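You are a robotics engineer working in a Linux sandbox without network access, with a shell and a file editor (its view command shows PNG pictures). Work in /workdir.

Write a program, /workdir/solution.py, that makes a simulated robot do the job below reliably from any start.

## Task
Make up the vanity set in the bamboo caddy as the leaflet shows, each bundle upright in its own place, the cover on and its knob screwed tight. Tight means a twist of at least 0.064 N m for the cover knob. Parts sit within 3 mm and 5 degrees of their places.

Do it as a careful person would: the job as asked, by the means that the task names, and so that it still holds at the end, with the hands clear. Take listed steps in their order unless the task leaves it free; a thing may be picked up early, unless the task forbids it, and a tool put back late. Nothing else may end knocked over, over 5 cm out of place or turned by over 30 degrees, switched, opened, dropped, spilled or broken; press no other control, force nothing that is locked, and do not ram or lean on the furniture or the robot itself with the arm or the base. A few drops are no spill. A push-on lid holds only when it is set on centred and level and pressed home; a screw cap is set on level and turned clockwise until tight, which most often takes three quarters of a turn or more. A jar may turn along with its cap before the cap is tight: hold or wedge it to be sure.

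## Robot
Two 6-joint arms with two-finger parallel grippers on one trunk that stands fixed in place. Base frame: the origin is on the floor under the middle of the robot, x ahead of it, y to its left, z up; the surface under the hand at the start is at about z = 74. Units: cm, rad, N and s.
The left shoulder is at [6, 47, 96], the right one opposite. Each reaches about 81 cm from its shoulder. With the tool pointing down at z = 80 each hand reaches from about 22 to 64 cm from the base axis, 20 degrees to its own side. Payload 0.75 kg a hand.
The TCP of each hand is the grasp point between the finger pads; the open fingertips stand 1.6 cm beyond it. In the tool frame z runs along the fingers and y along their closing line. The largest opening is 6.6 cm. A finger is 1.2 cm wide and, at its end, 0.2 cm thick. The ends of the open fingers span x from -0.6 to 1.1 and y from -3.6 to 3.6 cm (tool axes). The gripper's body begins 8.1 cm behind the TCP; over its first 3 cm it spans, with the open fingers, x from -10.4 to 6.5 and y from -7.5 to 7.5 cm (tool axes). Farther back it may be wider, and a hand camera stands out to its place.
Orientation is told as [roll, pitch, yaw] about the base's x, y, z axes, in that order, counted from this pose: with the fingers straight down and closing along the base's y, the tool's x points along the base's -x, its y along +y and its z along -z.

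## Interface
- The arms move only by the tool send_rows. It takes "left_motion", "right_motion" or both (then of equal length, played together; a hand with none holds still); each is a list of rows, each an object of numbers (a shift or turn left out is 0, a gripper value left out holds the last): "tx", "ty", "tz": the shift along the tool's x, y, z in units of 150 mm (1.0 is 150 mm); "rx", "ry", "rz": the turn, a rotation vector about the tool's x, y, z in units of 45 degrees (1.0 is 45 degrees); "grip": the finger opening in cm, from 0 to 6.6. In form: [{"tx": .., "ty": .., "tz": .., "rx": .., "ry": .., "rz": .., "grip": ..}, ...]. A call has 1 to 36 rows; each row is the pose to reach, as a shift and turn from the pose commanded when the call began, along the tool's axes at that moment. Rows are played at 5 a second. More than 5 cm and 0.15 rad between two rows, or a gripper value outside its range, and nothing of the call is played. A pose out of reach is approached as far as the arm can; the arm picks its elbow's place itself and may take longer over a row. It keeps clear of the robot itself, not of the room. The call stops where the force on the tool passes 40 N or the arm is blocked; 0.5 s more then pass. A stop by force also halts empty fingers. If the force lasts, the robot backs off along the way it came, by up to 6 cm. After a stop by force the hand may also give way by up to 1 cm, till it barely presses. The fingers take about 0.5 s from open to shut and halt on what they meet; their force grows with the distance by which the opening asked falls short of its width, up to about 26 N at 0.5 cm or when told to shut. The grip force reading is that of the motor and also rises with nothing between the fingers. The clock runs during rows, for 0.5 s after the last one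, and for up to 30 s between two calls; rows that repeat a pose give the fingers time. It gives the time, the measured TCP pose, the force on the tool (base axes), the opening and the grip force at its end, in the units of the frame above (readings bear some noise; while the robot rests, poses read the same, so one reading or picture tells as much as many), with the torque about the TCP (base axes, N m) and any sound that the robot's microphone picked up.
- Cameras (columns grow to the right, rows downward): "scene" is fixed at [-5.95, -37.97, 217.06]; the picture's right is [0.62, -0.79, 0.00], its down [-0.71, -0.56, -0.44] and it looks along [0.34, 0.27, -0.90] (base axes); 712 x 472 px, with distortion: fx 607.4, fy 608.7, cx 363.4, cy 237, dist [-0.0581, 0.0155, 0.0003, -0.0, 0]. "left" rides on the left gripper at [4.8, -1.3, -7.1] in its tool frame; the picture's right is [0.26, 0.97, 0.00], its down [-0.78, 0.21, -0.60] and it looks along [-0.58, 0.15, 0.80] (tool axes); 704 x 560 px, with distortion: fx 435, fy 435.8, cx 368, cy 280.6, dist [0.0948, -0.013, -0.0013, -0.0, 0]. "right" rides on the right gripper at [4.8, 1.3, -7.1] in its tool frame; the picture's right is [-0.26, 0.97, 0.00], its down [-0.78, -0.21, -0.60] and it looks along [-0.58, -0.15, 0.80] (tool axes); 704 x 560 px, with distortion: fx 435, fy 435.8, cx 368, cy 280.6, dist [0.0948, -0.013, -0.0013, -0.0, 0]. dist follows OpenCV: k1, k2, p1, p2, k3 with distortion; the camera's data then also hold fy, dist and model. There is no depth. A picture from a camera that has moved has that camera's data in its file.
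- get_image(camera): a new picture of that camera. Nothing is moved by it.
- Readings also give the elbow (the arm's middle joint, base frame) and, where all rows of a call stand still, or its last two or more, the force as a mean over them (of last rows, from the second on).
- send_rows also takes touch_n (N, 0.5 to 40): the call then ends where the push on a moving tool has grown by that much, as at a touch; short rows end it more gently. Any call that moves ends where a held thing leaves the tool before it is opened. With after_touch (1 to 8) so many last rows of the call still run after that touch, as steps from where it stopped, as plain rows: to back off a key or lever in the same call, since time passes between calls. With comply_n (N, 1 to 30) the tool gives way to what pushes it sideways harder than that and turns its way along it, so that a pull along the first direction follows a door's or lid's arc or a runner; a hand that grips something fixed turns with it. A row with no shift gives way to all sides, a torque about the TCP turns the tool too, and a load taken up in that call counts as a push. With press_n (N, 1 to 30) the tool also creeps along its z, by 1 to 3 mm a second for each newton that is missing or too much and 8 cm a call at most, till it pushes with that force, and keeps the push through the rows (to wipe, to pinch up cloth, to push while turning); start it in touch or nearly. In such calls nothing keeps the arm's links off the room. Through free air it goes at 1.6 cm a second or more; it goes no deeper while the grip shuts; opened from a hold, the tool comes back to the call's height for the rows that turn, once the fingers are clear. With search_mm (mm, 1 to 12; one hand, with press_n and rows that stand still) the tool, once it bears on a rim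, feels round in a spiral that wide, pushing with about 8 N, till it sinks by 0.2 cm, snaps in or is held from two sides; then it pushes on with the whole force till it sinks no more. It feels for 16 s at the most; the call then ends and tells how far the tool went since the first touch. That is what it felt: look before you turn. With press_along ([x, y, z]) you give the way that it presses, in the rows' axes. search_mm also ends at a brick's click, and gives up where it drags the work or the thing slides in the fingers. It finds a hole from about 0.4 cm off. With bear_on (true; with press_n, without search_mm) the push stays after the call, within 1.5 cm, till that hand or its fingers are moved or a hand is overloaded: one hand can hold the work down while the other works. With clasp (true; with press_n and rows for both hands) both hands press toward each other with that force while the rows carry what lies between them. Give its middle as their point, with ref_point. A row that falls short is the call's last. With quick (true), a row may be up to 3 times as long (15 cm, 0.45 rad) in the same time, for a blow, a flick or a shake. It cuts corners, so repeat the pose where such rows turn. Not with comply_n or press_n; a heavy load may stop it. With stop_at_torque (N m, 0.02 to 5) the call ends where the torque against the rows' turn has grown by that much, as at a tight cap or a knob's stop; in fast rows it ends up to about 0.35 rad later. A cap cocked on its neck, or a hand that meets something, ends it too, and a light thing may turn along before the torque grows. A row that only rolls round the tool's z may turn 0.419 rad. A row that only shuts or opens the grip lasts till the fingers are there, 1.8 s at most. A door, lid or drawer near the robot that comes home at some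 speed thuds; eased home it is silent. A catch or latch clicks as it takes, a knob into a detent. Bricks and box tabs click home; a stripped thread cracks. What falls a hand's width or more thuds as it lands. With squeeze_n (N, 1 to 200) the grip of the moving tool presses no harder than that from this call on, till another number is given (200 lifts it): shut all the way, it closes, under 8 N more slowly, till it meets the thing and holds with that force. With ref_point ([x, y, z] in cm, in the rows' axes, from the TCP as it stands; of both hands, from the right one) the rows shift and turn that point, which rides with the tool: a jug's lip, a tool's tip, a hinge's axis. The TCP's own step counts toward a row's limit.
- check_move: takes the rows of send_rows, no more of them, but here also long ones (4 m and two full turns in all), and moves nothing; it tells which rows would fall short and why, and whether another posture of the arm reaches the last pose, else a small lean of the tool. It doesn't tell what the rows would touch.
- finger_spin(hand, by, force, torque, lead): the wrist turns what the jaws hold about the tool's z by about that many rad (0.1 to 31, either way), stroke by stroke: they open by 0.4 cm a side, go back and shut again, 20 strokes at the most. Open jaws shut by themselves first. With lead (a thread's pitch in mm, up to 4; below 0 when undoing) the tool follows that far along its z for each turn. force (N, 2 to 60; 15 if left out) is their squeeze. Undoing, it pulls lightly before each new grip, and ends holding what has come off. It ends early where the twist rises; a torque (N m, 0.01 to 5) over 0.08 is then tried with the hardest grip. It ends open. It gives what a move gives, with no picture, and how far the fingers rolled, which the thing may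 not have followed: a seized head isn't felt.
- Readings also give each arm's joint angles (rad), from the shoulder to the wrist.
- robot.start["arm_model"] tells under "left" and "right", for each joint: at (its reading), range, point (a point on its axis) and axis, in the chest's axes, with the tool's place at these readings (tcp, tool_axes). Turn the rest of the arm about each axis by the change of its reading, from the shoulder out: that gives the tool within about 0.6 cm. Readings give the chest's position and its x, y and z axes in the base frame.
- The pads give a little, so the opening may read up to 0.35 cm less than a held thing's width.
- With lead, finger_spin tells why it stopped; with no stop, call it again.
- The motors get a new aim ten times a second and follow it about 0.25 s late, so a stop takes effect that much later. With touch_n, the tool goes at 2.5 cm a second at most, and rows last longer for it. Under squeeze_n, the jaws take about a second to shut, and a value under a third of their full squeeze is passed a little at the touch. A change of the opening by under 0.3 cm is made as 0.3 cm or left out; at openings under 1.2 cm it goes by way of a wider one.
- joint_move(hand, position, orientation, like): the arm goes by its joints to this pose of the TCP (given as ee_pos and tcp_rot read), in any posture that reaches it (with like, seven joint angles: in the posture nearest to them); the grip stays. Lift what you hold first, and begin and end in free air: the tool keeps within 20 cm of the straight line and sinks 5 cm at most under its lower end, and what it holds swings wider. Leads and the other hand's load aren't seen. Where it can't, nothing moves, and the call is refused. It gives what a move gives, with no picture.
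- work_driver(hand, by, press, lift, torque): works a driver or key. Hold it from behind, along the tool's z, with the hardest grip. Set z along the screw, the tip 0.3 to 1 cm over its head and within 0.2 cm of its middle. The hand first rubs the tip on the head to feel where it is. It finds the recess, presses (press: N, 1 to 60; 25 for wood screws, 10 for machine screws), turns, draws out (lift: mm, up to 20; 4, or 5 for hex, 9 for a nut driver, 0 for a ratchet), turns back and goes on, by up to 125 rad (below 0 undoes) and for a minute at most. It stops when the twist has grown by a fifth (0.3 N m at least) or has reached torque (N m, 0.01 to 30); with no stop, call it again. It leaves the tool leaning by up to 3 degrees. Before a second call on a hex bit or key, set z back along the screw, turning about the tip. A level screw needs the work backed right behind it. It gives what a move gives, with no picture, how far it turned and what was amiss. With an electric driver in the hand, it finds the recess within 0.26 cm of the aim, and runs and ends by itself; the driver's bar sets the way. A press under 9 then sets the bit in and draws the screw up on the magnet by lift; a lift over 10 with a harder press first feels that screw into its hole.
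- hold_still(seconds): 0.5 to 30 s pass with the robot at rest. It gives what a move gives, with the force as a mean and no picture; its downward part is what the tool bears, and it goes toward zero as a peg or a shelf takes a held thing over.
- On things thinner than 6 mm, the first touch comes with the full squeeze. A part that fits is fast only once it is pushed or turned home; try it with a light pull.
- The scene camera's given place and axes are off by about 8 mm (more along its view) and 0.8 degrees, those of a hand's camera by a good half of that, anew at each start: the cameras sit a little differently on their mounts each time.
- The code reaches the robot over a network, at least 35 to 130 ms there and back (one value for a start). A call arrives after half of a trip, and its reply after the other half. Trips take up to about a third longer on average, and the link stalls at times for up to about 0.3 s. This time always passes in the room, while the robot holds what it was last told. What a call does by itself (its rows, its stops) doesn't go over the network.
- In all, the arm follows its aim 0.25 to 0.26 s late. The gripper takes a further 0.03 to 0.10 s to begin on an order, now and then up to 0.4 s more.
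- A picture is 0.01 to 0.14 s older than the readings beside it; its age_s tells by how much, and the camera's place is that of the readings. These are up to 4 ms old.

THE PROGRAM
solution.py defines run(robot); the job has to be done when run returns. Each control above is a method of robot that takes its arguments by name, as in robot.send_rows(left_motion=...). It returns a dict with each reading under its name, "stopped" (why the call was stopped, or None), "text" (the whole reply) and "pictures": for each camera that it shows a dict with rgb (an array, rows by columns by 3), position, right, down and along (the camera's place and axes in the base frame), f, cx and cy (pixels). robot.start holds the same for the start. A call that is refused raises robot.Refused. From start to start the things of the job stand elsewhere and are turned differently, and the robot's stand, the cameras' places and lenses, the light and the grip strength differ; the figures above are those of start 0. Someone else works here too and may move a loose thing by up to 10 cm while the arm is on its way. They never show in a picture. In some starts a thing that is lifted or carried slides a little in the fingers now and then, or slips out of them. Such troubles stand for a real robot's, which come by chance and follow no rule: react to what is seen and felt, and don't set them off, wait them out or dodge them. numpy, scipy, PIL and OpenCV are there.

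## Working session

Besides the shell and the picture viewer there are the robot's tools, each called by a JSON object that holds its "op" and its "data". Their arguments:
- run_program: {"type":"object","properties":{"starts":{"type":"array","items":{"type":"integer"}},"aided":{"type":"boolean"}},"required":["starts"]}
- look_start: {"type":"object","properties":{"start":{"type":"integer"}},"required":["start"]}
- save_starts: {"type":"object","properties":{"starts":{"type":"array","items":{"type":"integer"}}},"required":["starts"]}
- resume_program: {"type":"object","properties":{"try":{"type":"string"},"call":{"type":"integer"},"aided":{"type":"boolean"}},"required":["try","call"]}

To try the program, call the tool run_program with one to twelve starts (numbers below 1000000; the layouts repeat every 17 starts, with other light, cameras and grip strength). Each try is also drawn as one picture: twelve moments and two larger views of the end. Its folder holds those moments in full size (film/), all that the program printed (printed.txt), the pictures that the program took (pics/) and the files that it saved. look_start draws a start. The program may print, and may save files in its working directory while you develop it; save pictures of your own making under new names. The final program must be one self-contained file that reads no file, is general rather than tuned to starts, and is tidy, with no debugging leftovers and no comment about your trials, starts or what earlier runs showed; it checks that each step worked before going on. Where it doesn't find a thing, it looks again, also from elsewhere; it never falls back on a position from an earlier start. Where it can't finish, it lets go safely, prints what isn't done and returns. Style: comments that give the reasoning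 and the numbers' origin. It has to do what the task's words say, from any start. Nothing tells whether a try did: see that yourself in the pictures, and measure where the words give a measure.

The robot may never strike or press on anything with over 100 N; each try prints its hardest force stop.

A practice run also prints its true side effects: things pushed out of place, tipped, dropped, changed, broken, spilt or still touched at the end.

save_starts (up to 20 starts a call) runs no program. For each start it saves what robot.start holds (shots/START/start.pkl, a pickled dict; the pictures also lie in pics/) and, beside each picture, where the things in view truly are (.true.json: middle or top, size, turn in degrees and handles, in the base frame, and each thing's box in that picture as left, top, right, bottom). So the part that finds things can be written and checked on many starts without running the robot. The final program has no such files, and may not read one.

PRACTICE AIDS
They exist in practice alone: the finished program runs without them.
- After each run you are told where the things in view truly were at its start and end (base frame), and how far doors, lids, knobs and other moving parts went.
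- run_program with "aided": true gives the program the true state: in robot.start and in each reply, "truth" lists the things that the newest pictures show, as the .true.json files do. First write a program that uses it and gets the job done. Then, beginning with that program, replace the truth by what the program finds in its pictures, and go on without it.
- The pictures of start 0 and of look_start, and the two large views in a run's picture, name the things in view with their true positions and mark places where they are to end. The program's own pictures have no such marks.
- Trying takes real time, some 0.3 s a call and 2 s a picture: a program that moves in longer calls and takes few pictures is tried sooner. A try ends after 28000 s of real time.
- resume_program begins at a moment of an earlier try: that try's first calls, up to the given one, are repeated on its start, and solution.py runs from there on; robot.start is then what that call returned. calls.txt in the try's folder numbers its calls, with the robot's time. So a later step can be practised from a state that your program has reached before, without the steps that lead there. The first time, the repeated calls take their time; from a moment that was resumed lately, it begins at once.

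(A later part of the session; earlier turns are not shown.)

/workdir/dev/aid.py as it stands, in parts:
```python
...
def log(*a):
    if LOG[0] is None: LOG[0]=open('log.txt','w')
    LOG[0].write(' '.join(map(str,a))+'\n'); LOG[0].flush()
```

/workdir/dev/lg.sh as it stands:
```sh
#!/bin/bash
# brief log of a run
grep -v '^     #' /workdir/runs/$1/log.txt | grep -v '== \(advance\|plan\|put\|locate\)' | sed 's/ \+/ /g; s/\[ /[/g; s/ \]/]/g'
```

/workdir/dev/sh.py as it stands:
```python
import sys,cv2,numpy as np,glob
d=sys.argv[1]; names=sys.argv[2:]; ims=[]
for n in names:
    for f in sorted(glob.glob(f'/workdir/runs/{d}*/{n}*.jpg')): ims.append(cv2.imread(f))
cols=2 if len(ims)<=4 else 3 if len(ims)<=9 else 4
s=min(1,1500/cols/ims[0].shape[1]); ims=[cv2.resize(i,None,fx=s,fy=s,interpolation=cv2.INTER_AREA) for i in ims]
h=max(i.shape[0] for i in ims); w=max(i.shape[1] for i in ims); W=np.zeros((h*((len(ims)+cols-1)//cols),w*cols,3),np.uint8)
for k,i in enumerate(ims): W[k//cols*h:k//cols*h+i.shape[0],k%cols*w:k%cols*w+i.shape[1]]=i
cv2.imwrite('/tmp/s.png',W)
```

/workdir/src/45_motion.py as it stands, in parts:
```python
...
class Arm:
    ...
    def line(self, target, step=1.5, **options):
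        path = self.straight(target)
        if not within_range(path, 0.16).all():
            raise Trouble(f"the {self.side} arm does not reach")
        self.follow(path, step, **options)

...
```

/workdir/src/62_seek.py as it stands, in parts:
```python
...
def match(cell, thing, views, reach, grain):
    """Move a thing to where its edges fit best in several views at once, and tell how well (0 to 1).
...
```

View /workdir/runs/032_start52/film.png

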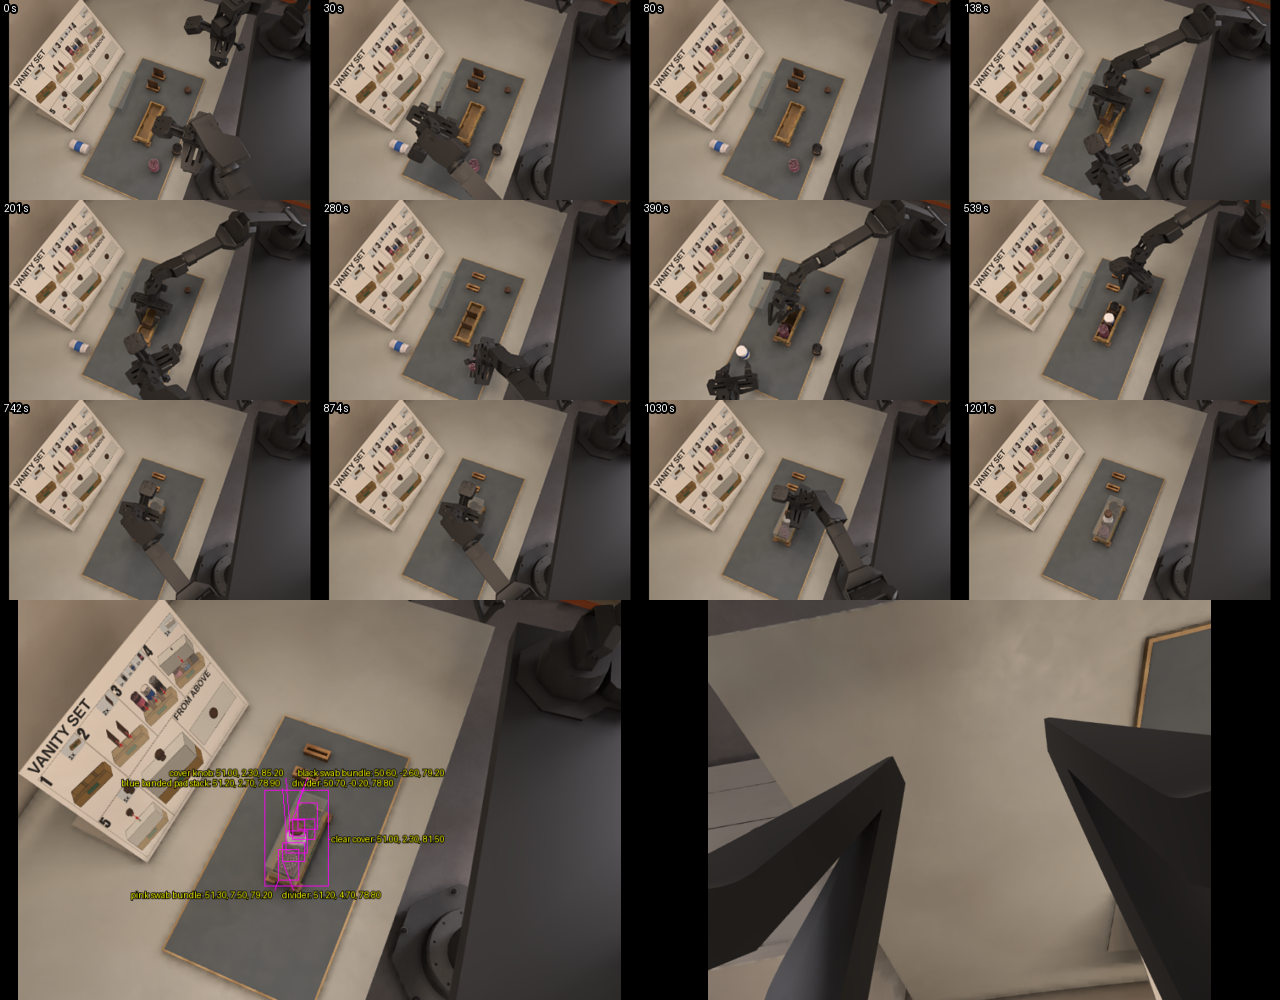

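```bash
cd /workdir && dev/lg.sh 032_start52 | cut -c1-160 | awk '/== inspect/{p=1} p' | head -60; for r in 46 53; do echo; grep -B7 -A1 '!! stopped' runs/032_start$r/log.txt | sed 's/ \+/ /g' | cut -c1-150;  dev/lg.sh 032_start$r | grep -A6 '!! stopped' | cut -c1-150; done
```

```text
== inspect #290 t532
v045 #296 pink ok1 B0.8 T128/0.62 B0.9 T146/0.75 d0.05/0 [-5.05 0.13 4.39] tilt(0.0,0.3) yaw 14.9 | true [-5.05 0.17 4.3] tilt 0 yaw 127
v046 #296 pad s ok2 B0.8 T85/0.96 B0.9 T84/0.75 d0.03/1 [-0.04 0.03 3.98] tilt(-0.9,-0.6) yaw 0.2 | true [-0.1 -0.01 4.] tilt 180 yaw 197
v047 #296 black ok0 B0.8 T165/0.61 B0.9 T84/0.82 d0.05/0 [5. -0.07 4.3] tilt(-0.5,-0.5) yaw -14.9 | true [5.05 -0.17 4.3] tilt 0 yaw 35
 -> right 10.9 w0.58 50u 50u stop [6. -10. 2.9] tilt(0.0,0.0) yaw -0.0
== take cover #296 t548
v048 #300 cover ok0 B0.8 T185/0.86 S0.70 d0.09/0 [7.84 15.09 2.92] tilt(0.1,-0.1) yaw 5.1 | true [7.87 15.01 2.9] tilt 0 yaw 185
v049 #302 cover ok0 B0.8 T156/0.92 S0.68 d0.02/0 [7.83 15.1 2.93] tilt(0.2,-0.3) yaw 5.2 | true [7.87 15.01 2.9] tilt 0 yaw 185
 -> right 9.3 w0.58 49u 50u stop [6. -10. 2.9] tilt(0.0,0.0) yaw -0.0
== set_down cover #307 t576
v050 #311 cover ok0 B0.9 T203/0.87 B0.7 T100/0.95 S0.00 S0.00 d0.02/1 [5.89 -9.97 5.28] tilt(-0.3,-0.8) yaw -0.4 | true [5.88 -10.04 5.3] tilt 1 yaw 179
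v051 #315 cover ok0 B0.9 T201/0.88 B0.8 T101/0.99 S0.00 S0.00 d0.03/0 [5.86 -9.82 2.93] tilt(-0.0,-0.1) yaw -0.2 | true [5.87 -9.94 2.9] tilt 0 yaw 180
== seen_at_rest cover #317 t601
v052 #319 cover ok0 B0.9 T220/0.92 B0.9 T169/0.99 S0.64 S0.80 d0.07/0 [5.86 -9.88 2.87] tilt(-0.2,-0.1) yaw -0.1 | true [5.77 -9.95 2.9] tilt 0 yaw 179
 -> left 1.8 w5.8 30d 30d goal
== take cover #319 t601
v053 #324 cover ok1 B0.9 T130/0.94 S0.63 d0.06/0 [5.82 -9.92 2.89] tilt(-0.2,-0.2) yaw -0.4 | true [5.77 -9.95 2.9] tilt 0 yaw 179
v054 #326 cover ok0 B0.9 T135/0.92 S0.47 d0.01/0 [5.83 -9.92 2.9] tilt(-0.2,-0.2) yaw -0.6 | true [5.77 -9.95 2.9] tilt 0 yaw 179
 -> left 1.1 w5.8 29d 30d goal
== seat_cover cover #331 t634
v055 #335 cover ok2 B0.7 T113/0.68 B0.8 T159/0.82 S0.56 S0.70 d0.09/1 [-0.14 -0.01 12.26] tilt(0.5,-0.0) yaw 0.4 | true [-0.2 -0.02 12.2] tilt 1 yaw 180
v056 #339 cover ok0 B0.6 T156/0.66 B0.7 T115/0.70 S0.55 S0.43 d0.02/0 [0.18 -0.01 7.77] tilt(-0.3,0.4) yaw -0.4 | true [0.1 0.01 7.7] tilt 1 yaw 179
v057 #348 cover ok0 B0.6 T151/0.67 B0.5 T115/0.75 S0.43 S0.34 d0.03/0 [0.05 -0.03 6.09] tilt(-0.0,0.4) yaw -0.1 | true [0. 0. 6.1] tilt 0 yaw 180
== seen_at_rest cover #351 t663
v058 #353 cover ok1 B0.7 T205/0.72 B0.7 T128/0.74 S0.41 S0.34 d0.10/2 [-0.04 -0.11 5.98] tilt(1.5,-0.2) yaw -0.4 | true [-0.09 -0.11 6.1] tilt 0 yaw 179
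 -> right 1.5 w2.75 30d 30d goal
== take knob #353 t663
v059 #356 knob ok0 B0.8 T145/0.92 d0.11/0 [18.96 -8.9 1.29] tilt(-0.1,-0.1) yaw 15.6 | true [18.95 -9.07 1.3] tilt 0 yaw 241
v060 #358 knob ok0 B0.8 T159/0.87 d0.02/0 [18.98 -8.91 1.28] tilt(-0.2,-0.2) yaw 15.7 | true [18.95 -9.07 1.3] tilt 0 yaw 241
 -> right 1.0 w2.75 30d 30d goal
== start_knob knob #363 t685
v061 #367 knob ok2 B0.6 T174/0.60 B0.6 T87/0.84 d0.13/1 [0.1 -0.03 13.15] tilt(0.3,0.2) yaw -30.3 | true [0.1 0.01 13.1] tilt 0 yaw 194
v062 #371 knob ok0 B0.6 T87/0.87 B0.5 T174/0.63 d0.04/0 [0.06 0. 11.7] tilt(-0.3,0.1) yaw -30.2 | true [0. 0. 11.8] tilt 0 yaw 195
v063 #375 knob ok2 B0.6 T177/0.60 B0.4 T81/0.88 d0.15/0 [-0. -0.21 10.93] tilt(-0.2,0.3) yaw -29.9 | true [0.02 -0.2 10.9] tilt 0 yaw 195
== seen_at_rest knob #378 t710
v064 #380 knob ok0 B0.7 T115/0.85 B0.6 T172/0.84 d0.11/0 [0.07 -0.08 10.92] tilt(0.1,0.2) yaw -30.1 | true [0.01 -0.1 10.9] tilt 0 yaw 195
== screw_knob #380 t710
== best_stroke #380 t710
 -> left lean 30 span 100
v065 #383 knob ok0 B0.8 T170/0.92 d0.03/0 [0.07 -0.11 10.93] tilt(-0.1,0.2) yaw -79.6 | true [0.01 -0.1 10.9] tilt 0 yaw 195
v066 #385 knob ok0 B0.8 T185/0.84 d0.07/0 [0.07 -0.04 10.95] tilt(-0.2,0.3) yaw -79.5 | true [0.01 -0.1 10.9] tilt 0 yaw 195
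v067 #589 knob ok0 B0.8 T177/0.90 d0.14/0 [-0.04 0.1 10.32] tilt(-0.0,0.5) yaw -79.3 | true [-0.01 0.1 10.3] tilt 0 yaw 195
 -> turns 7.61
!! The vanity set is made up.
!! calls 590 robot 1201s real 2460s cpu 76 {'send_rows': 2234, 'get_image': 126}

 #254 l n2 q2 0.79 lag[ 2 1 -3 -34 6 22] F[ 0. -0. 1.] M-0.03 gap 3.54 [-18.81 19.25 4.2 ] 
 #255 l n7 q2 0.81 lag[ 0 34 -8 -8 7 2] F[ 4. -2. -2.] M-0.01 gap 3.54 [-18.8 18.95 4.76] tilt(-0.1,0.4) yaw 50.9 
== plan pad stack #255 t485
 -> left 5.5 w3.7 52u 52u stop [-12. -10. 3.45] tilt(0.0,0.0) yaw -30.0
== put pad stack #255 t485
== set_down pad stack #255 t485
 #256 l n29 q2 1.25 lag[0 0 0 0 0 0] F[-1. 1. 1.] M-0.01 gap 2.24 [-11.94 -9.98 6.29] tilt(-0.5,-0.1) yaw -29.9 stopped in row 29 (left hand): the hel
!! stopped in row 29 (left hand): the held thing left the tool; the commanded pose is now the measured one
== recover #256 t492
!! stopped in row 29 (left hand): the held thing left the tool; the commanded pose is now the measured one
== recover #256 t492
== seek pad stack #258 t497
 -> 0.60 [-11.99 -9.66 3.45] tilt(-0.0,-0.0) yaw 54.8
 -> right 1.9 w3.7 30d 30d goal
== take pad stack #268 t515
v036 #271 pad s ok0 B0.8 T157/0.86 d0.08/0 [-11.99 -9.63 3.38] tilt(-0.2,0.1) yaw -35.4 | true [-12.01 -9.48 3.4] tilt 0 yaw 90

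 #547 r n6 q2 1.19 lag[ -6 -5 -10 4 12 -10] F[-3. -1. -0.] M0.04 gap 3.56 [-0.53 0.07 12.07] 
 #548 r n6 q2 1.20 lag[ -6 -3 -9 8 7 -14] F[1. 1. 0.] M0.07 gap 3.56 [-0.57 0.08 11.93] 
 #549 r n6 q2 1.20 lag[ -6 -4 -9 4 10 -12] F[-1. -1. 2.] M0.04 gap 3.56 [-0.49 0.07 11.89] 
 #550 r n6 q2 1.20 lag[ -6 -6 -7 6 3 -12] F[1. 1. 0.] M0.03 gap 3.56 [-0.51 0.13 11.97] 
 #551 r n3 q2 1.20 lag[ -6 -4 -7 5 4 -12] F[ 0. -0. 1.] M0.09 gap 2.60 [-0.49 0.11 11.83] 
 #552 r n2 q2 1.20 lag[ -6 -4 -7 5 4 -12] F[-0. -1. 1.] M0.07 gap 2.60 [-0.49 0.11 11.83] 
 #553 r n17 q2 1.21 lag[0 0 0 0 0 0] F[2. 1. 1.] M-0.01 gap 0.00 [-0.78 0.29 12.55] stopped in row 12 (right hand): the held thing left the tool; the 
!! stopped in row 12 (right hand): the held thing left the tool; the commanded pose is now the measured one
== recover #553 t1069
!! stopped in row 12 (right hand): the held thing left the tool; the commanded pose is now the measured one
== recover #553 t1069
== screw_knob #555 t1074
== best_stroke #555 t1074
 -> right lean 30 span 110
v070 #557 knob ok0 B0.7 T149/0.87 d0.02/0 [0.01 -0.02 10.29] tilt(-0.1,-0.1) yaw 0.4 | true [0. 0. 10.3] tilt 0 yaw 95
v071 #559 knob ok0 B0.7 T169/0.84 d0.03/0 [0.04 -0.02 10.3] tilt(-0.2,-0.0) yaw 0.8 | true [0. 0. 10.3] tilt 0 yaw 95
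```

```bash
cd /workdir && f(){ grep -E "^     #($2) " runs/$1/log.txt | sed 's/ \+/ /g; s/\[ /[/g; s/ \]/]/g; s/ q2 [0-9.]*//' | cut -c1-125; }; f 032_start52 '39[0-9]|40[0-9]|41[0-2]'; echo ...;  f 032_start52 '5[5-8][0-9]'; echo; f 032_start53 '53[5-9]|54[0-6]|56[0-9]|57[0-9]|58[0-9]'
```

```text
 #390 l n3 lag[-3 32 -21 -4 9 4] F[4. -6. 1.] M0.03 gap 2.70 [-0. 0.04 11.3] 
 #391 l n2 lag[-3 32 -21 -4 9 4] F[4. -5. -1.] M0.04 gap 2.70 [-0. 0.04 11.3] 
 #392 l n21 lag[-6 6 -5 6 6 -7] F[-6. 5. 0.] M0.09 gap 2.66 [-0.01 -0.08 11.22] 
 #393 l n1 lag[-3 11 -13 2 10 -3] F[-2. 1. -0.] M0.02 gap 2.66 [-0.03 -0.07 11.27] 
 #394 l n3 lag[-3 11 -13 2 11 -3] F[-3. 2. -1.] M0.04 gap 3.57 [-0.04 -0.09 11.26] 
 #395 l n20 lag[7 2 -6 -5 8 10] F[-4. 6. -0.] M-0.02 gap 3.57 [-0.01 -0.04 11.44] 
 #396 l n3 lag[7 6 -14 -5 10 10] F[-2. 1. -0.] M0.01 gap 2.70 [0.06 0.04 11.46] 
 #397 l n2 lag[7 6 -14 -5 10 10] F[-1. 2. 0.] M0.08 gap 2.70 [0.06 0.04 11.46] 
 #398 l n21 lag[-4 3 2 5 1 -11] F[-6. 5. 0.] M0.07 gap 2.70 [-0.1 -0.01 11.15] 
 #399 l n1 lag[-3 10 -11 0 11 -3] F[-4. 2. 1.] M-0.02 gap 2.70 [-0.11 -0.05 11.14] 
 #400 l n3 lag[-3 10 -11 2 11 -3] F[-4. 3. -0.] M-0.05 gap 3.61 [-0.14 -0.03 11.12] 
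 #401 l n20 lag[7 3 -11 -4 11 11] F[-5. 7. 0.] M-0.06 gap 3.61 [0.03 0. 11.48] 
 #402 l n3 lag[7 7 -24 -2 14 8] F[0. 1. 1.] M0.07 gap 3.61 [0.01 0.02 11.26] 
 #403 l n3 lag[7 7 -24 -2 12 8] F[-0. -0. 1.] M0.06 gap 2.62 [0.05 0.05 11.27] 
 #404 l n2 lag[7 7 -24 -2 11 8] F[-0. 0. 2.] M0.08 gap 2.62 [0.07 0.06 11.27] 
 #405 l n21 lag[-6 -2 3 2 1 -7] F[-6. 4. 0.] M0.05 gap 2.62 [0.05 -0.09 11.3] 
 #406 l n1 lag[-3 10 -13 1 13 -3] F[-4. 3. -0.] M0.01 gap 2.62 [0.06 -0.09 11.3] 
 #407 l n3 lag[-3 10 -13 2 11 -3] F[-1. 1. 1.] M-0.05 gap 3.65 [0.06 -0.05 11.3] 
 #408 l n20 lag[7 0 -2 -5 9 14] F[-4. 8. 1.] M-0.03 gap 3.65 [-0.05 -0.12 11.23] 
 #409 l n3 lag[7 6 -15 -2 16 9] F[-4. 6. -0.] M-0.03 gap 2.70 [-0.02 0.01 11.31] 
 #410 l n2 lag[7 6 -15 -2 16 9] F[-4. 7. -0.] M-0.06 gap 2.70 [-0.02 0.01 11.31] 
 #411 l n21 lag[-6 4 -9 3 7 -10] F[-8. 5. 0.] M0.03 gap 2.70 [0.12 0.03 11.32] 
 #412 l n1 lag[-3 13 -18 1 17 -3] F[-6. 5. 0.] M-0.05 gap 2.70 [0.15 0.03 11.29] 
...
 #550 l n3 lag[-7 25 -5 0 2 -5] F[-1. 1. -3.] M0.01 gap 3.65 [0.08 -0.08 10.63] 
 #551 l n3 lag[-4 25 -7 -2 2 -4] F[0. -0. -0.] M-0.05 gap 2.66 [-0.01 0.06 10.7] 
 #552 l n2 lag[-4 25 -7 -2 2 -4] F[0. -0. 0.] M-0.02 gap 2.66 [-0.01 0.06 10.7] 
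 #553 l n16 lag[-8 -4 3 -3 -9 1] F[-4. 3. -0.] M0.09 gap 2.66 [0.11 -0.03 10.74] 
 #554 l n1 lag[-5 4 -8 -2 7 0] F[-4. 4. -0.] M0.05 gap 2.66 [0.1 -0.06 10.71] 
 #555 l n3 lag[-5 4 -8 -8 7 2] F[-4. 3. -0.] M-0.02 gap 3.65 [0.18 -0.1 10.74] 
 #556 l n15 lag[2 7 -21 -2 11 8] F[-4. 6. 0.] M-0.06 gap 3.65 [0.13 -0.05 10.73] 
 #557 l n3 lag[2 7 -20 3 8 -2] F[-3. 4. 1.] M0.03 gap 2.70 [0.12 0.04 10.75] 
 #558 l n2 lag[2 7 -20 3 8 -2] F[-1. 3. 1.] M0.02 gap 2.70 [0.12 0.04 10.75] 
 #559 l n21 lag[-11 0 -8 1 -4 -5] F[-5. 3. 0.] M0.14 gap 2.66 [0.22 -0.03 10.8] 
 #560 l n1 lag[-5 12 -22 1 6 -5] F[1. -2. 1.] M-0.02 gap 2.66 [0.24 0.13 10.8] 
 #561 l n3 lag[-5 10 -20 1 4 -5] F[-1. 0. 0.] M0.03 gap 3.65 [0.24 0.15 10.87] 
 #562 l n20 lag[2 5 -17 2 7 5] F[-3. 5. 1.] M-0.03 gap 3.65 [0.12 -0.02 10.73] 
 #563 l n3 lag[2 7 -22 1 14 1] F[-2. 3. 1.] M-0.02 gap 2.70 [0.08 -0.04 10.74] 
 #564 l n2 lag[2 7 -22 1 14 1] F[-2. 3. 0.] M-0.04 gap 2.70 [0.08 -0.04 10.74] 
 #565 l n21 lag[-6 2 -9 -2 2 -10] F[-7. 4. -0.] M0.09 gap 2.66 [0.02 0.04 10.73] 
 #566 l n1 lag[-6 11 -23 2 7 -10] F[1. -1. 0.] M0.05 gap 2.66 [0.09 0.15 10.79] 
 #567 l n3 lag[-6 11 -23 -3 2 -1] F[3. -3. -0.] M0.01 gap 3.65 [0.2 0.21 10.85] 
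 #568 l n20 lag[4 8 -25 -3 14 13] F[-5. 7. 1.] M-0.01 gap 3.65 [0.02 0.03 10.76] 
 #569 l n3 lag[3 8 -22 3 7 0] F[-2. 4. 2.] M0.02 gap 2.70 [0.09 0.1 10.74] 
 #570 l n2 lag[3 8 -22 3 7 0] F[-2. 4. 1.] M0.03 gap 2.70 [0.09 0.1 10.74] 
 #571 l n21 lag[-10 0 -7 0 -2 -8] F[-2. 1. -1.] M0.1 gap 2.66 [0.19 -0.05 10.76] 
 #572 l n1 lag[-7 8 -17 0 8 -4] F[-1. 1. 1.] M0.07 gap 2.66 [0.23 -0.05 10.78] 
 #573 l n3 lag[-7 8 -10 -3 1 -4] F[-3. 2. 2.] M0.04 gap 3.65 [0.24 -0.08 10.59] 
 #574 l n20 lag[3 2 -13 -3 4 7] F[-3. 5. -0.] M-0.04 gap 3.65 [0.12 -0.03 10.77] 
 #575 l n3 lag[3 9 -25 -1 16 3] F[-5. 6. -0.] M-0.02 gap 2.70 [0.05 0.01 10.72] 
 #576 l n2 lag[3 9 -25 -1 16 3] F[-4. 7. 0.] M-0.03 gap 2.70 [0.05 0.01 10.72] 
 #577 l n21 lag[0 0 0 0 0 0] F[-0. 0. -0.] M-0.07 gap 2.66 [0.08 0.1 10.77] stopped in row 11 (left hand): the torque grew by
 #578 l n1 lag[0 2 -4 7 -4 -6] F[3. -2. 4.] M-0.04 gap 2.66 [0.02 0.17 10.7] 
 #579 l n3 lag[0 2 -4 2 -2 -6] F[2. -2. -0.] M0.01 gap 3.57 [0.05 0.1 10.67] 
 #580 l n7 lag[6 -13 14 -1 -5 1] F[-4. 5. 1.] M-0.06 gap 3.57 [-0.33 -0.11 10.73] 
 #581 l n3 lag[5 -10 5 2 9 -7] F[-3. 4. 0.] M0.0 gap 3.57 [-0.21 -0.11 10.77] 
 #582 l n3 lag[5 -10 6 5 2 -10] F[-2. 3. 0.] M-0.03 gap 3.57 [-0.05 0. 10.81] 
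 #583 l n3 lag[5 -8 1 4 8 -8] F[-2. 5. -0.] M-0.06 gap 2.66 [-0.05 0.01 10.81] 
 #584 l n2 lag[5 -8 1 4 8 -8] F[-4. 6. 1.] M-0.02 gap 2.66 [-0.05 0.01 10.81] 
 #585 l n16 lag[0 0 0 0 0 0] F[0. -1. 0.] M-0.05 gap 2.62 [-0.04 0.09 10.84] stopped in row 5 (left hand): the torque grew by
 #586 l n1 lag[0 0 -1 2 4 -2] F[-1. 1. 0.] M-0.04 gap 2.62 [-0.06 0.11 10.85] 
 #587 l n3 lag[0 0 3 4 -5 -3] F[2. -3. -0.] M-0.04 gap 3.65 [-0.03 0.16 10.78] 
 #588 l n13 lag[5 15 2 -3 -9 1] F[5. -5. -1.] M-0.05 gap 3.65 [-2.1 -3.17 17.08] 

 #535 r n3 lag[-3 34 5 -27 0 6] F[7. 3. -1.] M0.01 gap 3.60 [-0.2 -0.18 10.8] 
 #536 r n3 lag[5 9 16 -23 -6 -3] F[-3. -2. 0.] M0.02 gap 3.60 [0.16 -0.11 10.32] 
 #537 r n3 lag[-7 7 32 -22 -11 -3] F[-2. -1. -1.] M0.01 gap 3.60 [0.13 -0.08 10.43] 
 #538 r n3 lag[-7 7 33 -22 -12 -3] F[-4. -4. 1.] M0.05 gap 3.60 [0.13 -0.08 10.43] 
 #539 r n3 lag[-6 7 29 -24 -9 -3] F[-4. -4. -0.] M-0.03 gap 3.60 [0.1 -0.07 10.56] 
 #540 r n3 lag[-4 9 19 -22 -2 -1] F[-5. -4. 1.] M0.02 gap 2.72 [-0.1 -0.09 10.77] 
 #541 r n2 lag[-4 9 19 -22 -2 -1] F[-5. -4. 1.] M0.02 gap 2.72 [-0.1 -0.09 10.77] 
 #542 r n23 lag[0 0 0 0 0 0] F[-2. -1. -0.] M-0.12 gap 2.68 [-0.09 -0.12 10.82] stopped in row 5 (right hand): the torque gre
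 #543 r n1 lag[-5 15 -1 -7 12 -3] F[-3. -3. -2.] M0.03 gap 2.68 [-0.15 -0.11 11.14] 
 #544 r n3 lag[-5 15 -3 0 12 -3] F[-1. 0. -2.] M0.01 gap 3.56 [-0.28 -0.11 11.26] 
 #545 r n9 lag[-7 21 -12 10 10 -23] F[5. 4. -1.] M0.04 gap 3.56 [-0.64 0.21 12.39] 
 #546 r n6 lag[-7 -6 -9 12 7 -17] F[1. 0. 1.] M0.09 gap 3.56 [-0.63 0.16 12.27] 
 #560 r n6 lag[-4 -11 10 4 1 -4] F[-6. -4. 0.] M0.03 gap 4.60 [1.26 0. 14.59] 
 #561 r n6 lag[-2 -12 7 6 -6 -4] F[-0. -0. 1.] M0.02 gap 4.60 [1.26 -0.21 14.14] 
 #562 r n5 lag[5 -9 3 4 3 -3] F[-3. -2. 1.] M0.04 gap 4.60 [1.41 0.09 14.45] 
 #563 r n5 lag[-4 -10 0 1 -2 -3] F[-1. -0. 1.] M-0.03 gap 4.60 [1.48 -0.07 13.95] 
 #564 r n3 lag[-2 -8 5 1 1 1] F[-4. -3. 1.] M0.0 gap 4.60 [1.36 0. 14.07] 
 #565 r n3 lag[4 -7 -4 2 2 -1] F[1. 0. 2.] M-0.01 gap 4.60 [1.69 0.03 13.71] 
 #566 r n9 lag[-6 -5 -3 -2 14 -6] F[-5. -4. 1.] M0.09 gap 4.60 [-0.03 0.04 11.13] 
 #567 r n3 lag[-3 22 -15 -6 11 5] F[7. 4. -0.] M0.06 gap 4.60 [-0.07 -0.06 10.87] 
 #568 r n3 lag[6 24 -17 -8 13 2] F[6. 4. -1.] M0.06 gap 4.60 [-0.01 0.03 10.88] 
 #569 r n3 lag[-5 19 -4 -1 5 4] F[4. 1. -1.] M0.02 gap 4.60 [0.02 -0.08 10.74] 
 #570 r n3 lag[-3 19 -6 -6 5 4] F[4. 1. -0.] M0.02 gap 2.72 [-0.02 -0.08 10.76] 
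 #571 r n2 lag[-3 19 -6 -6 7 4] F[3. 2. 1.] M-0.03 gap 2.72 [-0.01 -0.12 10.75] 
 #572 r n23 lag[0 0 0 0 0 0] F[-3. -2. 0.] M-0.06 gap 2.68 [-0.1 -0.26 10.86] stopped in row 5 (right hand): the torque grew 
 #573 r n1 lag[0 0 -2 -3 1 0] F[-3. -3. 0.] M-0.01 gap 2.64 [-0.15 -0.24 10.94] 
 #574 r n3 lag[0 0 -2 9 5 -5] F[-5. -4. 0.] M-0.04 gap 3.56 [-0.3 -0.39 11.01] 
 #575 r n9 lag[-8 30 -22 10 13 -10] F[6. 4. -0.] M0.03 gap 3.56 [-0.11 0.18 10.64] 
 #576 r n3 lag[-8 25 -20 8 12 -10] F[5. 4. -1.] M0.07 gap 3.56 [-0.05 0.16 10.83] 
 #577 r n3 lag[-8 26 -20 7 11 -6] F[4. 3. -1.] M0.02 gap 3.56 [-0. 0.16 10.77] 
 #578 r n3 lag[-9 26 -19 7 12 -8] F[6. 4. -1.] M0.04 gap 3.56 [0.03 0.11 10.69] 
 #579 r n3 lag[-6 26 -19 2 14 -3] F[2. 1. 1.] M0.02 gap 2.64 [-0.05 0. 10.66] 
 #580 r n2 lag[-6 26 -19 2 14 -3] F[2. 2. 0.] M0.02 gap 2.64 [-0.05 0. 10.66] 
 #581 r n17 lag[0 0 0 0 0 0] F[-0. 1. -1.] M-0.07 gap 2.64 [-0.24 -0.03 10.65] stopped in row 4 (right hand): the torque grew
 #582 r n1 lag[0 -2 2 -3 4 2] F[-1. -1. 0.] M-0.02 gap 2.64 [-0.22 -0.06 10.69] 
 #583 r n3 lag[0 0 0 4 2 -4] F[-0. 0. -0.] M-0.03 gap 3.64 [-0.33 -0.04 10.68] 
 #584 r n13 lag[2 11 4 2 -7 0] F[4. 3. -1.] M-0.09 gap 3.64 [2.82 -2.55 17.15] 
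 #586 r n17 lag[-5 -17 11 14 -11 -18] F[2. 1. -0.] M0.06 gap 3.64 [35.19 -27.55 26.69] 
```

```bash
cd /workdir && python3 dev/sh.py 032_start52 v058 v066 v067
```

```text
(no output)
```

View /tmp/s.png

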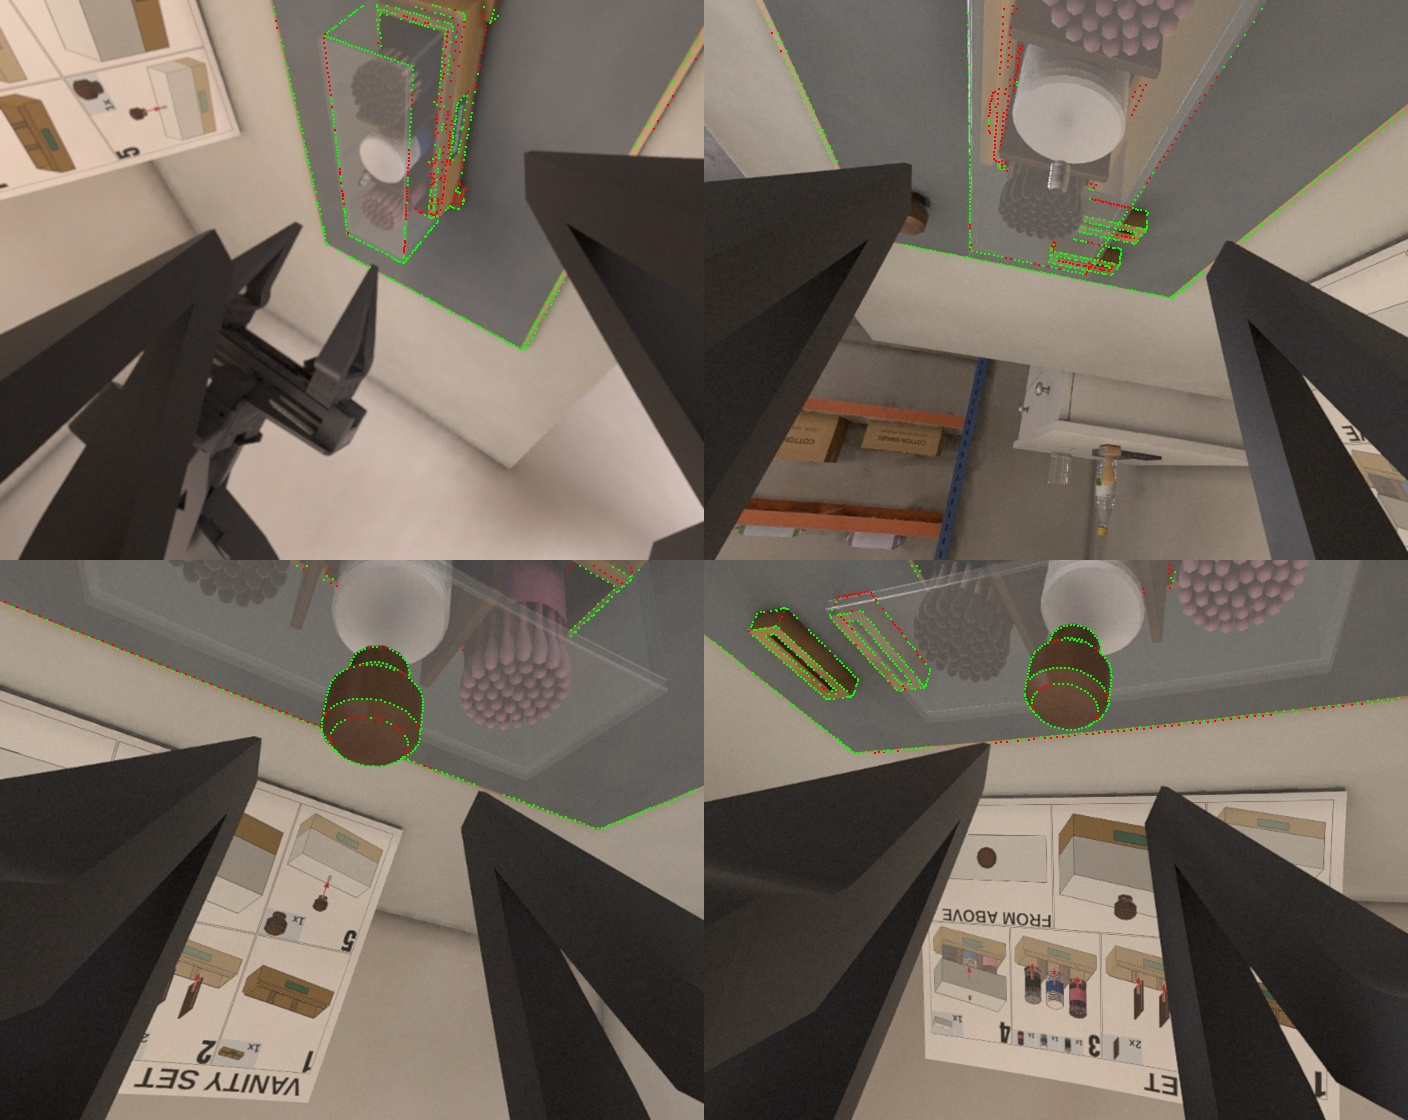

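```bash
cd /workdir && cat > /tmp/a.py <<'E'
import re,numpy as np,cv2
W=np.full((1080,1500,3),255,np.uint8)
for k,(run,side) in enumerate((('032_start46','r'),('032_start52','l'),('032_start53','r'))):
    L=[]
    for l in open(f'/workdir/runs/{run}/log.txt'):
        m=re.match(r' +#(\d+) (.) n(\d+) q2 (\S+) lag\[(.*?)\]',l)
        if m and m[2]==side: L.append([int(m[1]),*map(int,m[5].split()),'stopped' in l])
        if l.startswith('== screw_knob'): n=int(l.split('#')[1].split()[0]); cv2.line(W,(k*500+int(n*.7),0),(k*500+int(n*.7),1080),(0,200,0),1)
    for r in L:
        x=k*500+int(r[0]*.7)
        if r[7]: cv2.line(W,(x,0),(x,1080),(200,200,255),1)
        for j in range(6): cv2.circle(W,(x,90+180*j-int(r[1+j]*1.8)),1,(0,0,0),-1)
for j in range(6): cv2.line(W,(0,90+180*j),(1500,90+180*j),(255,150,150),1)
cv2.imwrite('/tmp/s.png',W)
E
python3 /tmp/a.py; grep -c . runs/032_start53/calls.txt; sed -n '542,546p' runs/032_start53/calls.txt | cut -c1-400; grep 'stopped' runs/032_start46/log.txt | sed 's/ \+/ /g' | cut -c1-20,75-260
```

```text
586
542 1048.9 s send_rows
543 1049.7 s send_rows
544 1051.0 s send_rows
545 1053.5 s send_rows
546 1055.2 s send_rows
 #256 l n29 q2 1.25 -9.98 6.29] tilt(-0.5,-0.1) yaw -29.9 stopped in row 29 (left hand): the held thing left the tool; the commanded pose is now the measured one
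!! stopped in row 29ded pose is now the measured one
 #606 r n21 q2 1.21  10.7 ] stopped in row 11 (right hand): the torque grew by the amount asked; the commanded pose is now the measured one
 #661 r n21 q2 0.98 3 10.77] stopped in row 19 (right hand): the torque grew by the amount asked; the commanded pose is now the measured one
 #690 r n21 q2 0.93  -0.21 10.92] stopped in row 4 (right hand): the torque grew by the amount asked; the commanded pose is now the measured one
 #701 r n16 q2 1.17 -0.07 10.71] stopped in row 5 (right hand): the torque grew by the amount asked; the commanded pose is now the measured one
```

View /tmp/s.png

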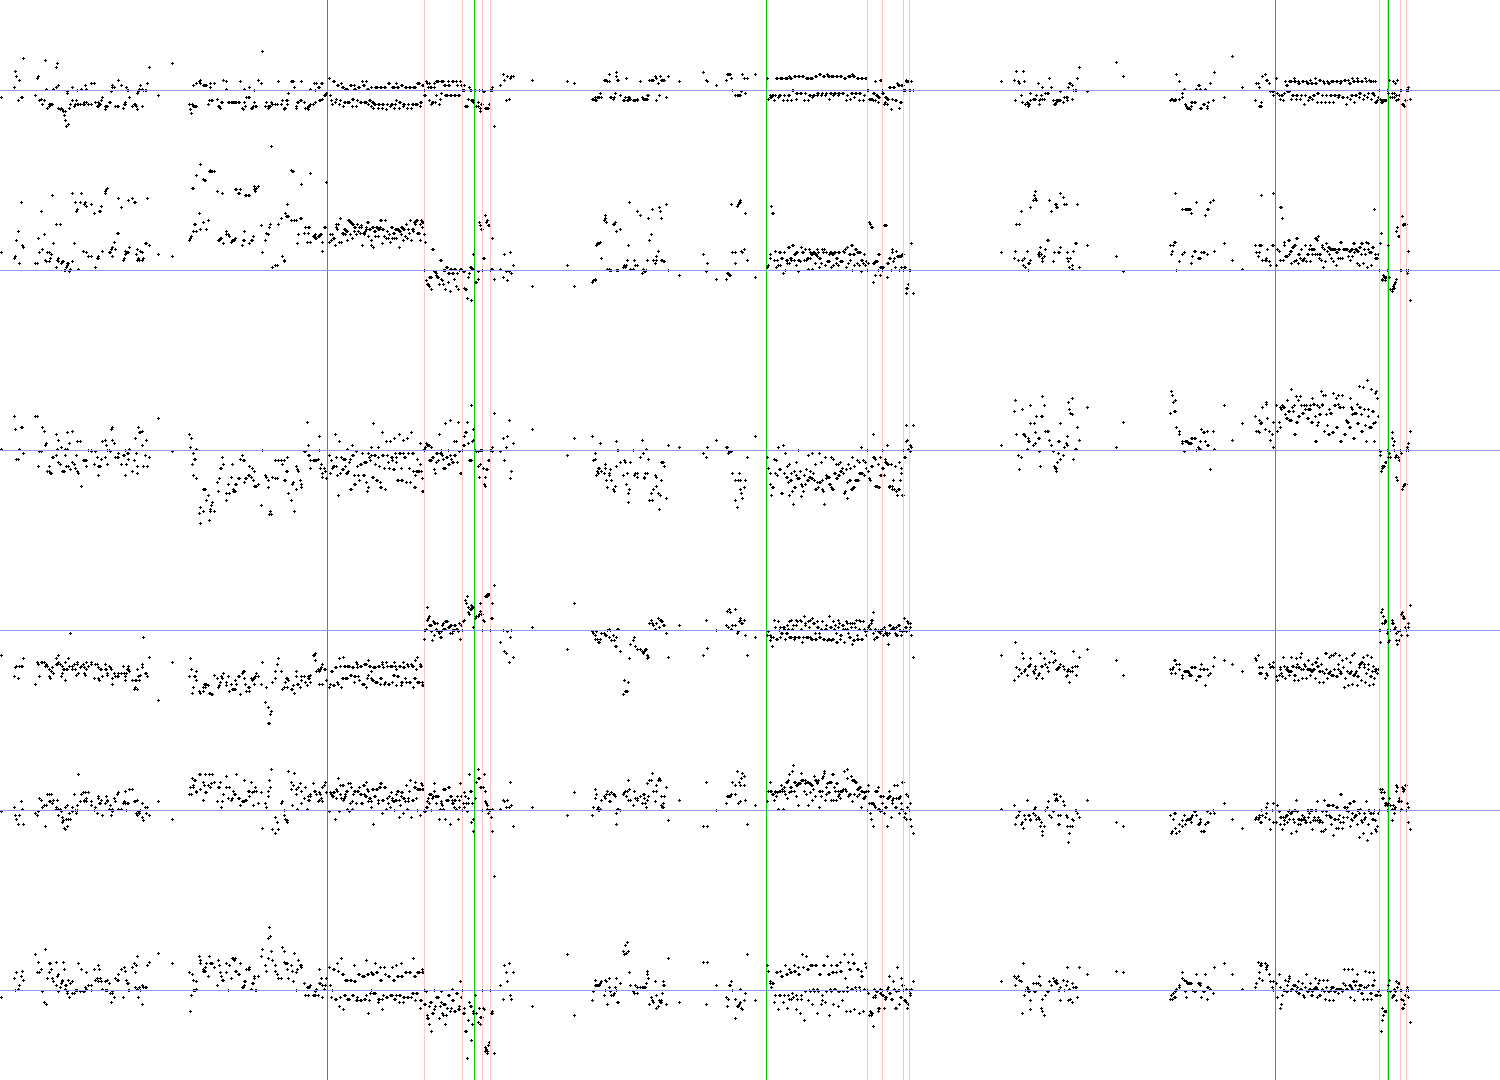

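```bash
cd /workdir; ls; wc -l src/*.py dev/*.py; ls runs | tail -20
```

```text
dev
pics
runs
shots
solution.py
src
start0
   118 src/10_geometry.py
   125 src/20_shapes.py
   122 src/25_things.py
   269 src/30_vision.py
   167 src/35_search.py
   167 src/40_arm.py
   138 src/45_motion.py
    94 src/50_room.py
   221 src/55_cell.py
    95 src/60_survey.py
   156 src/62_seek.py
   210 src/70_plan.py
   321 src/80_skills.py
   111 src/90_job.py
    49 dev/aid.py
    82 dev/b.py
    33 dev/base0.py
     5 dev/build.py
    78 dev/cmp.py
    22 dev/e1.py
    25 dev/e2.py
    17 dev/e3.py
    31 dev/e4.py
    43 dev/e5.py
    13 dev/e6.py
    20 dev/e7.py
     7 dev/e8.py
    20 dev/e9.py
     6 dev/ed.py
    91 dev/fake.py
    37 dev/fit_arm.py
    34 dev/fit_board.py
    35 dev/fit_fingers.py
    39 dev/fit_things.py
    32 dev/geo0.py
    10 dev/hooks.py
    20 dev/kin0.py
    24 dev/lagfit.py
    35 dev/lib.py
    13 dev/lint.py
    71 dev/models.py
    13 dev/mont.py
    17 dev/plan_test.py
    17 dev/rp.py
     9 dev/sh.py
    12 dev/show_board.py
    49 dev/trace.py
  3323 total
024_start1
024_start10
024_start16
024_start4
025_start4
026_start4
027_start1
028_start1
029_start21
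029_start33
029_start34
029_start36
030_start40
030_start42
030_start46
030_start48
032_start40
032_start46
032_start52
032_start53
```

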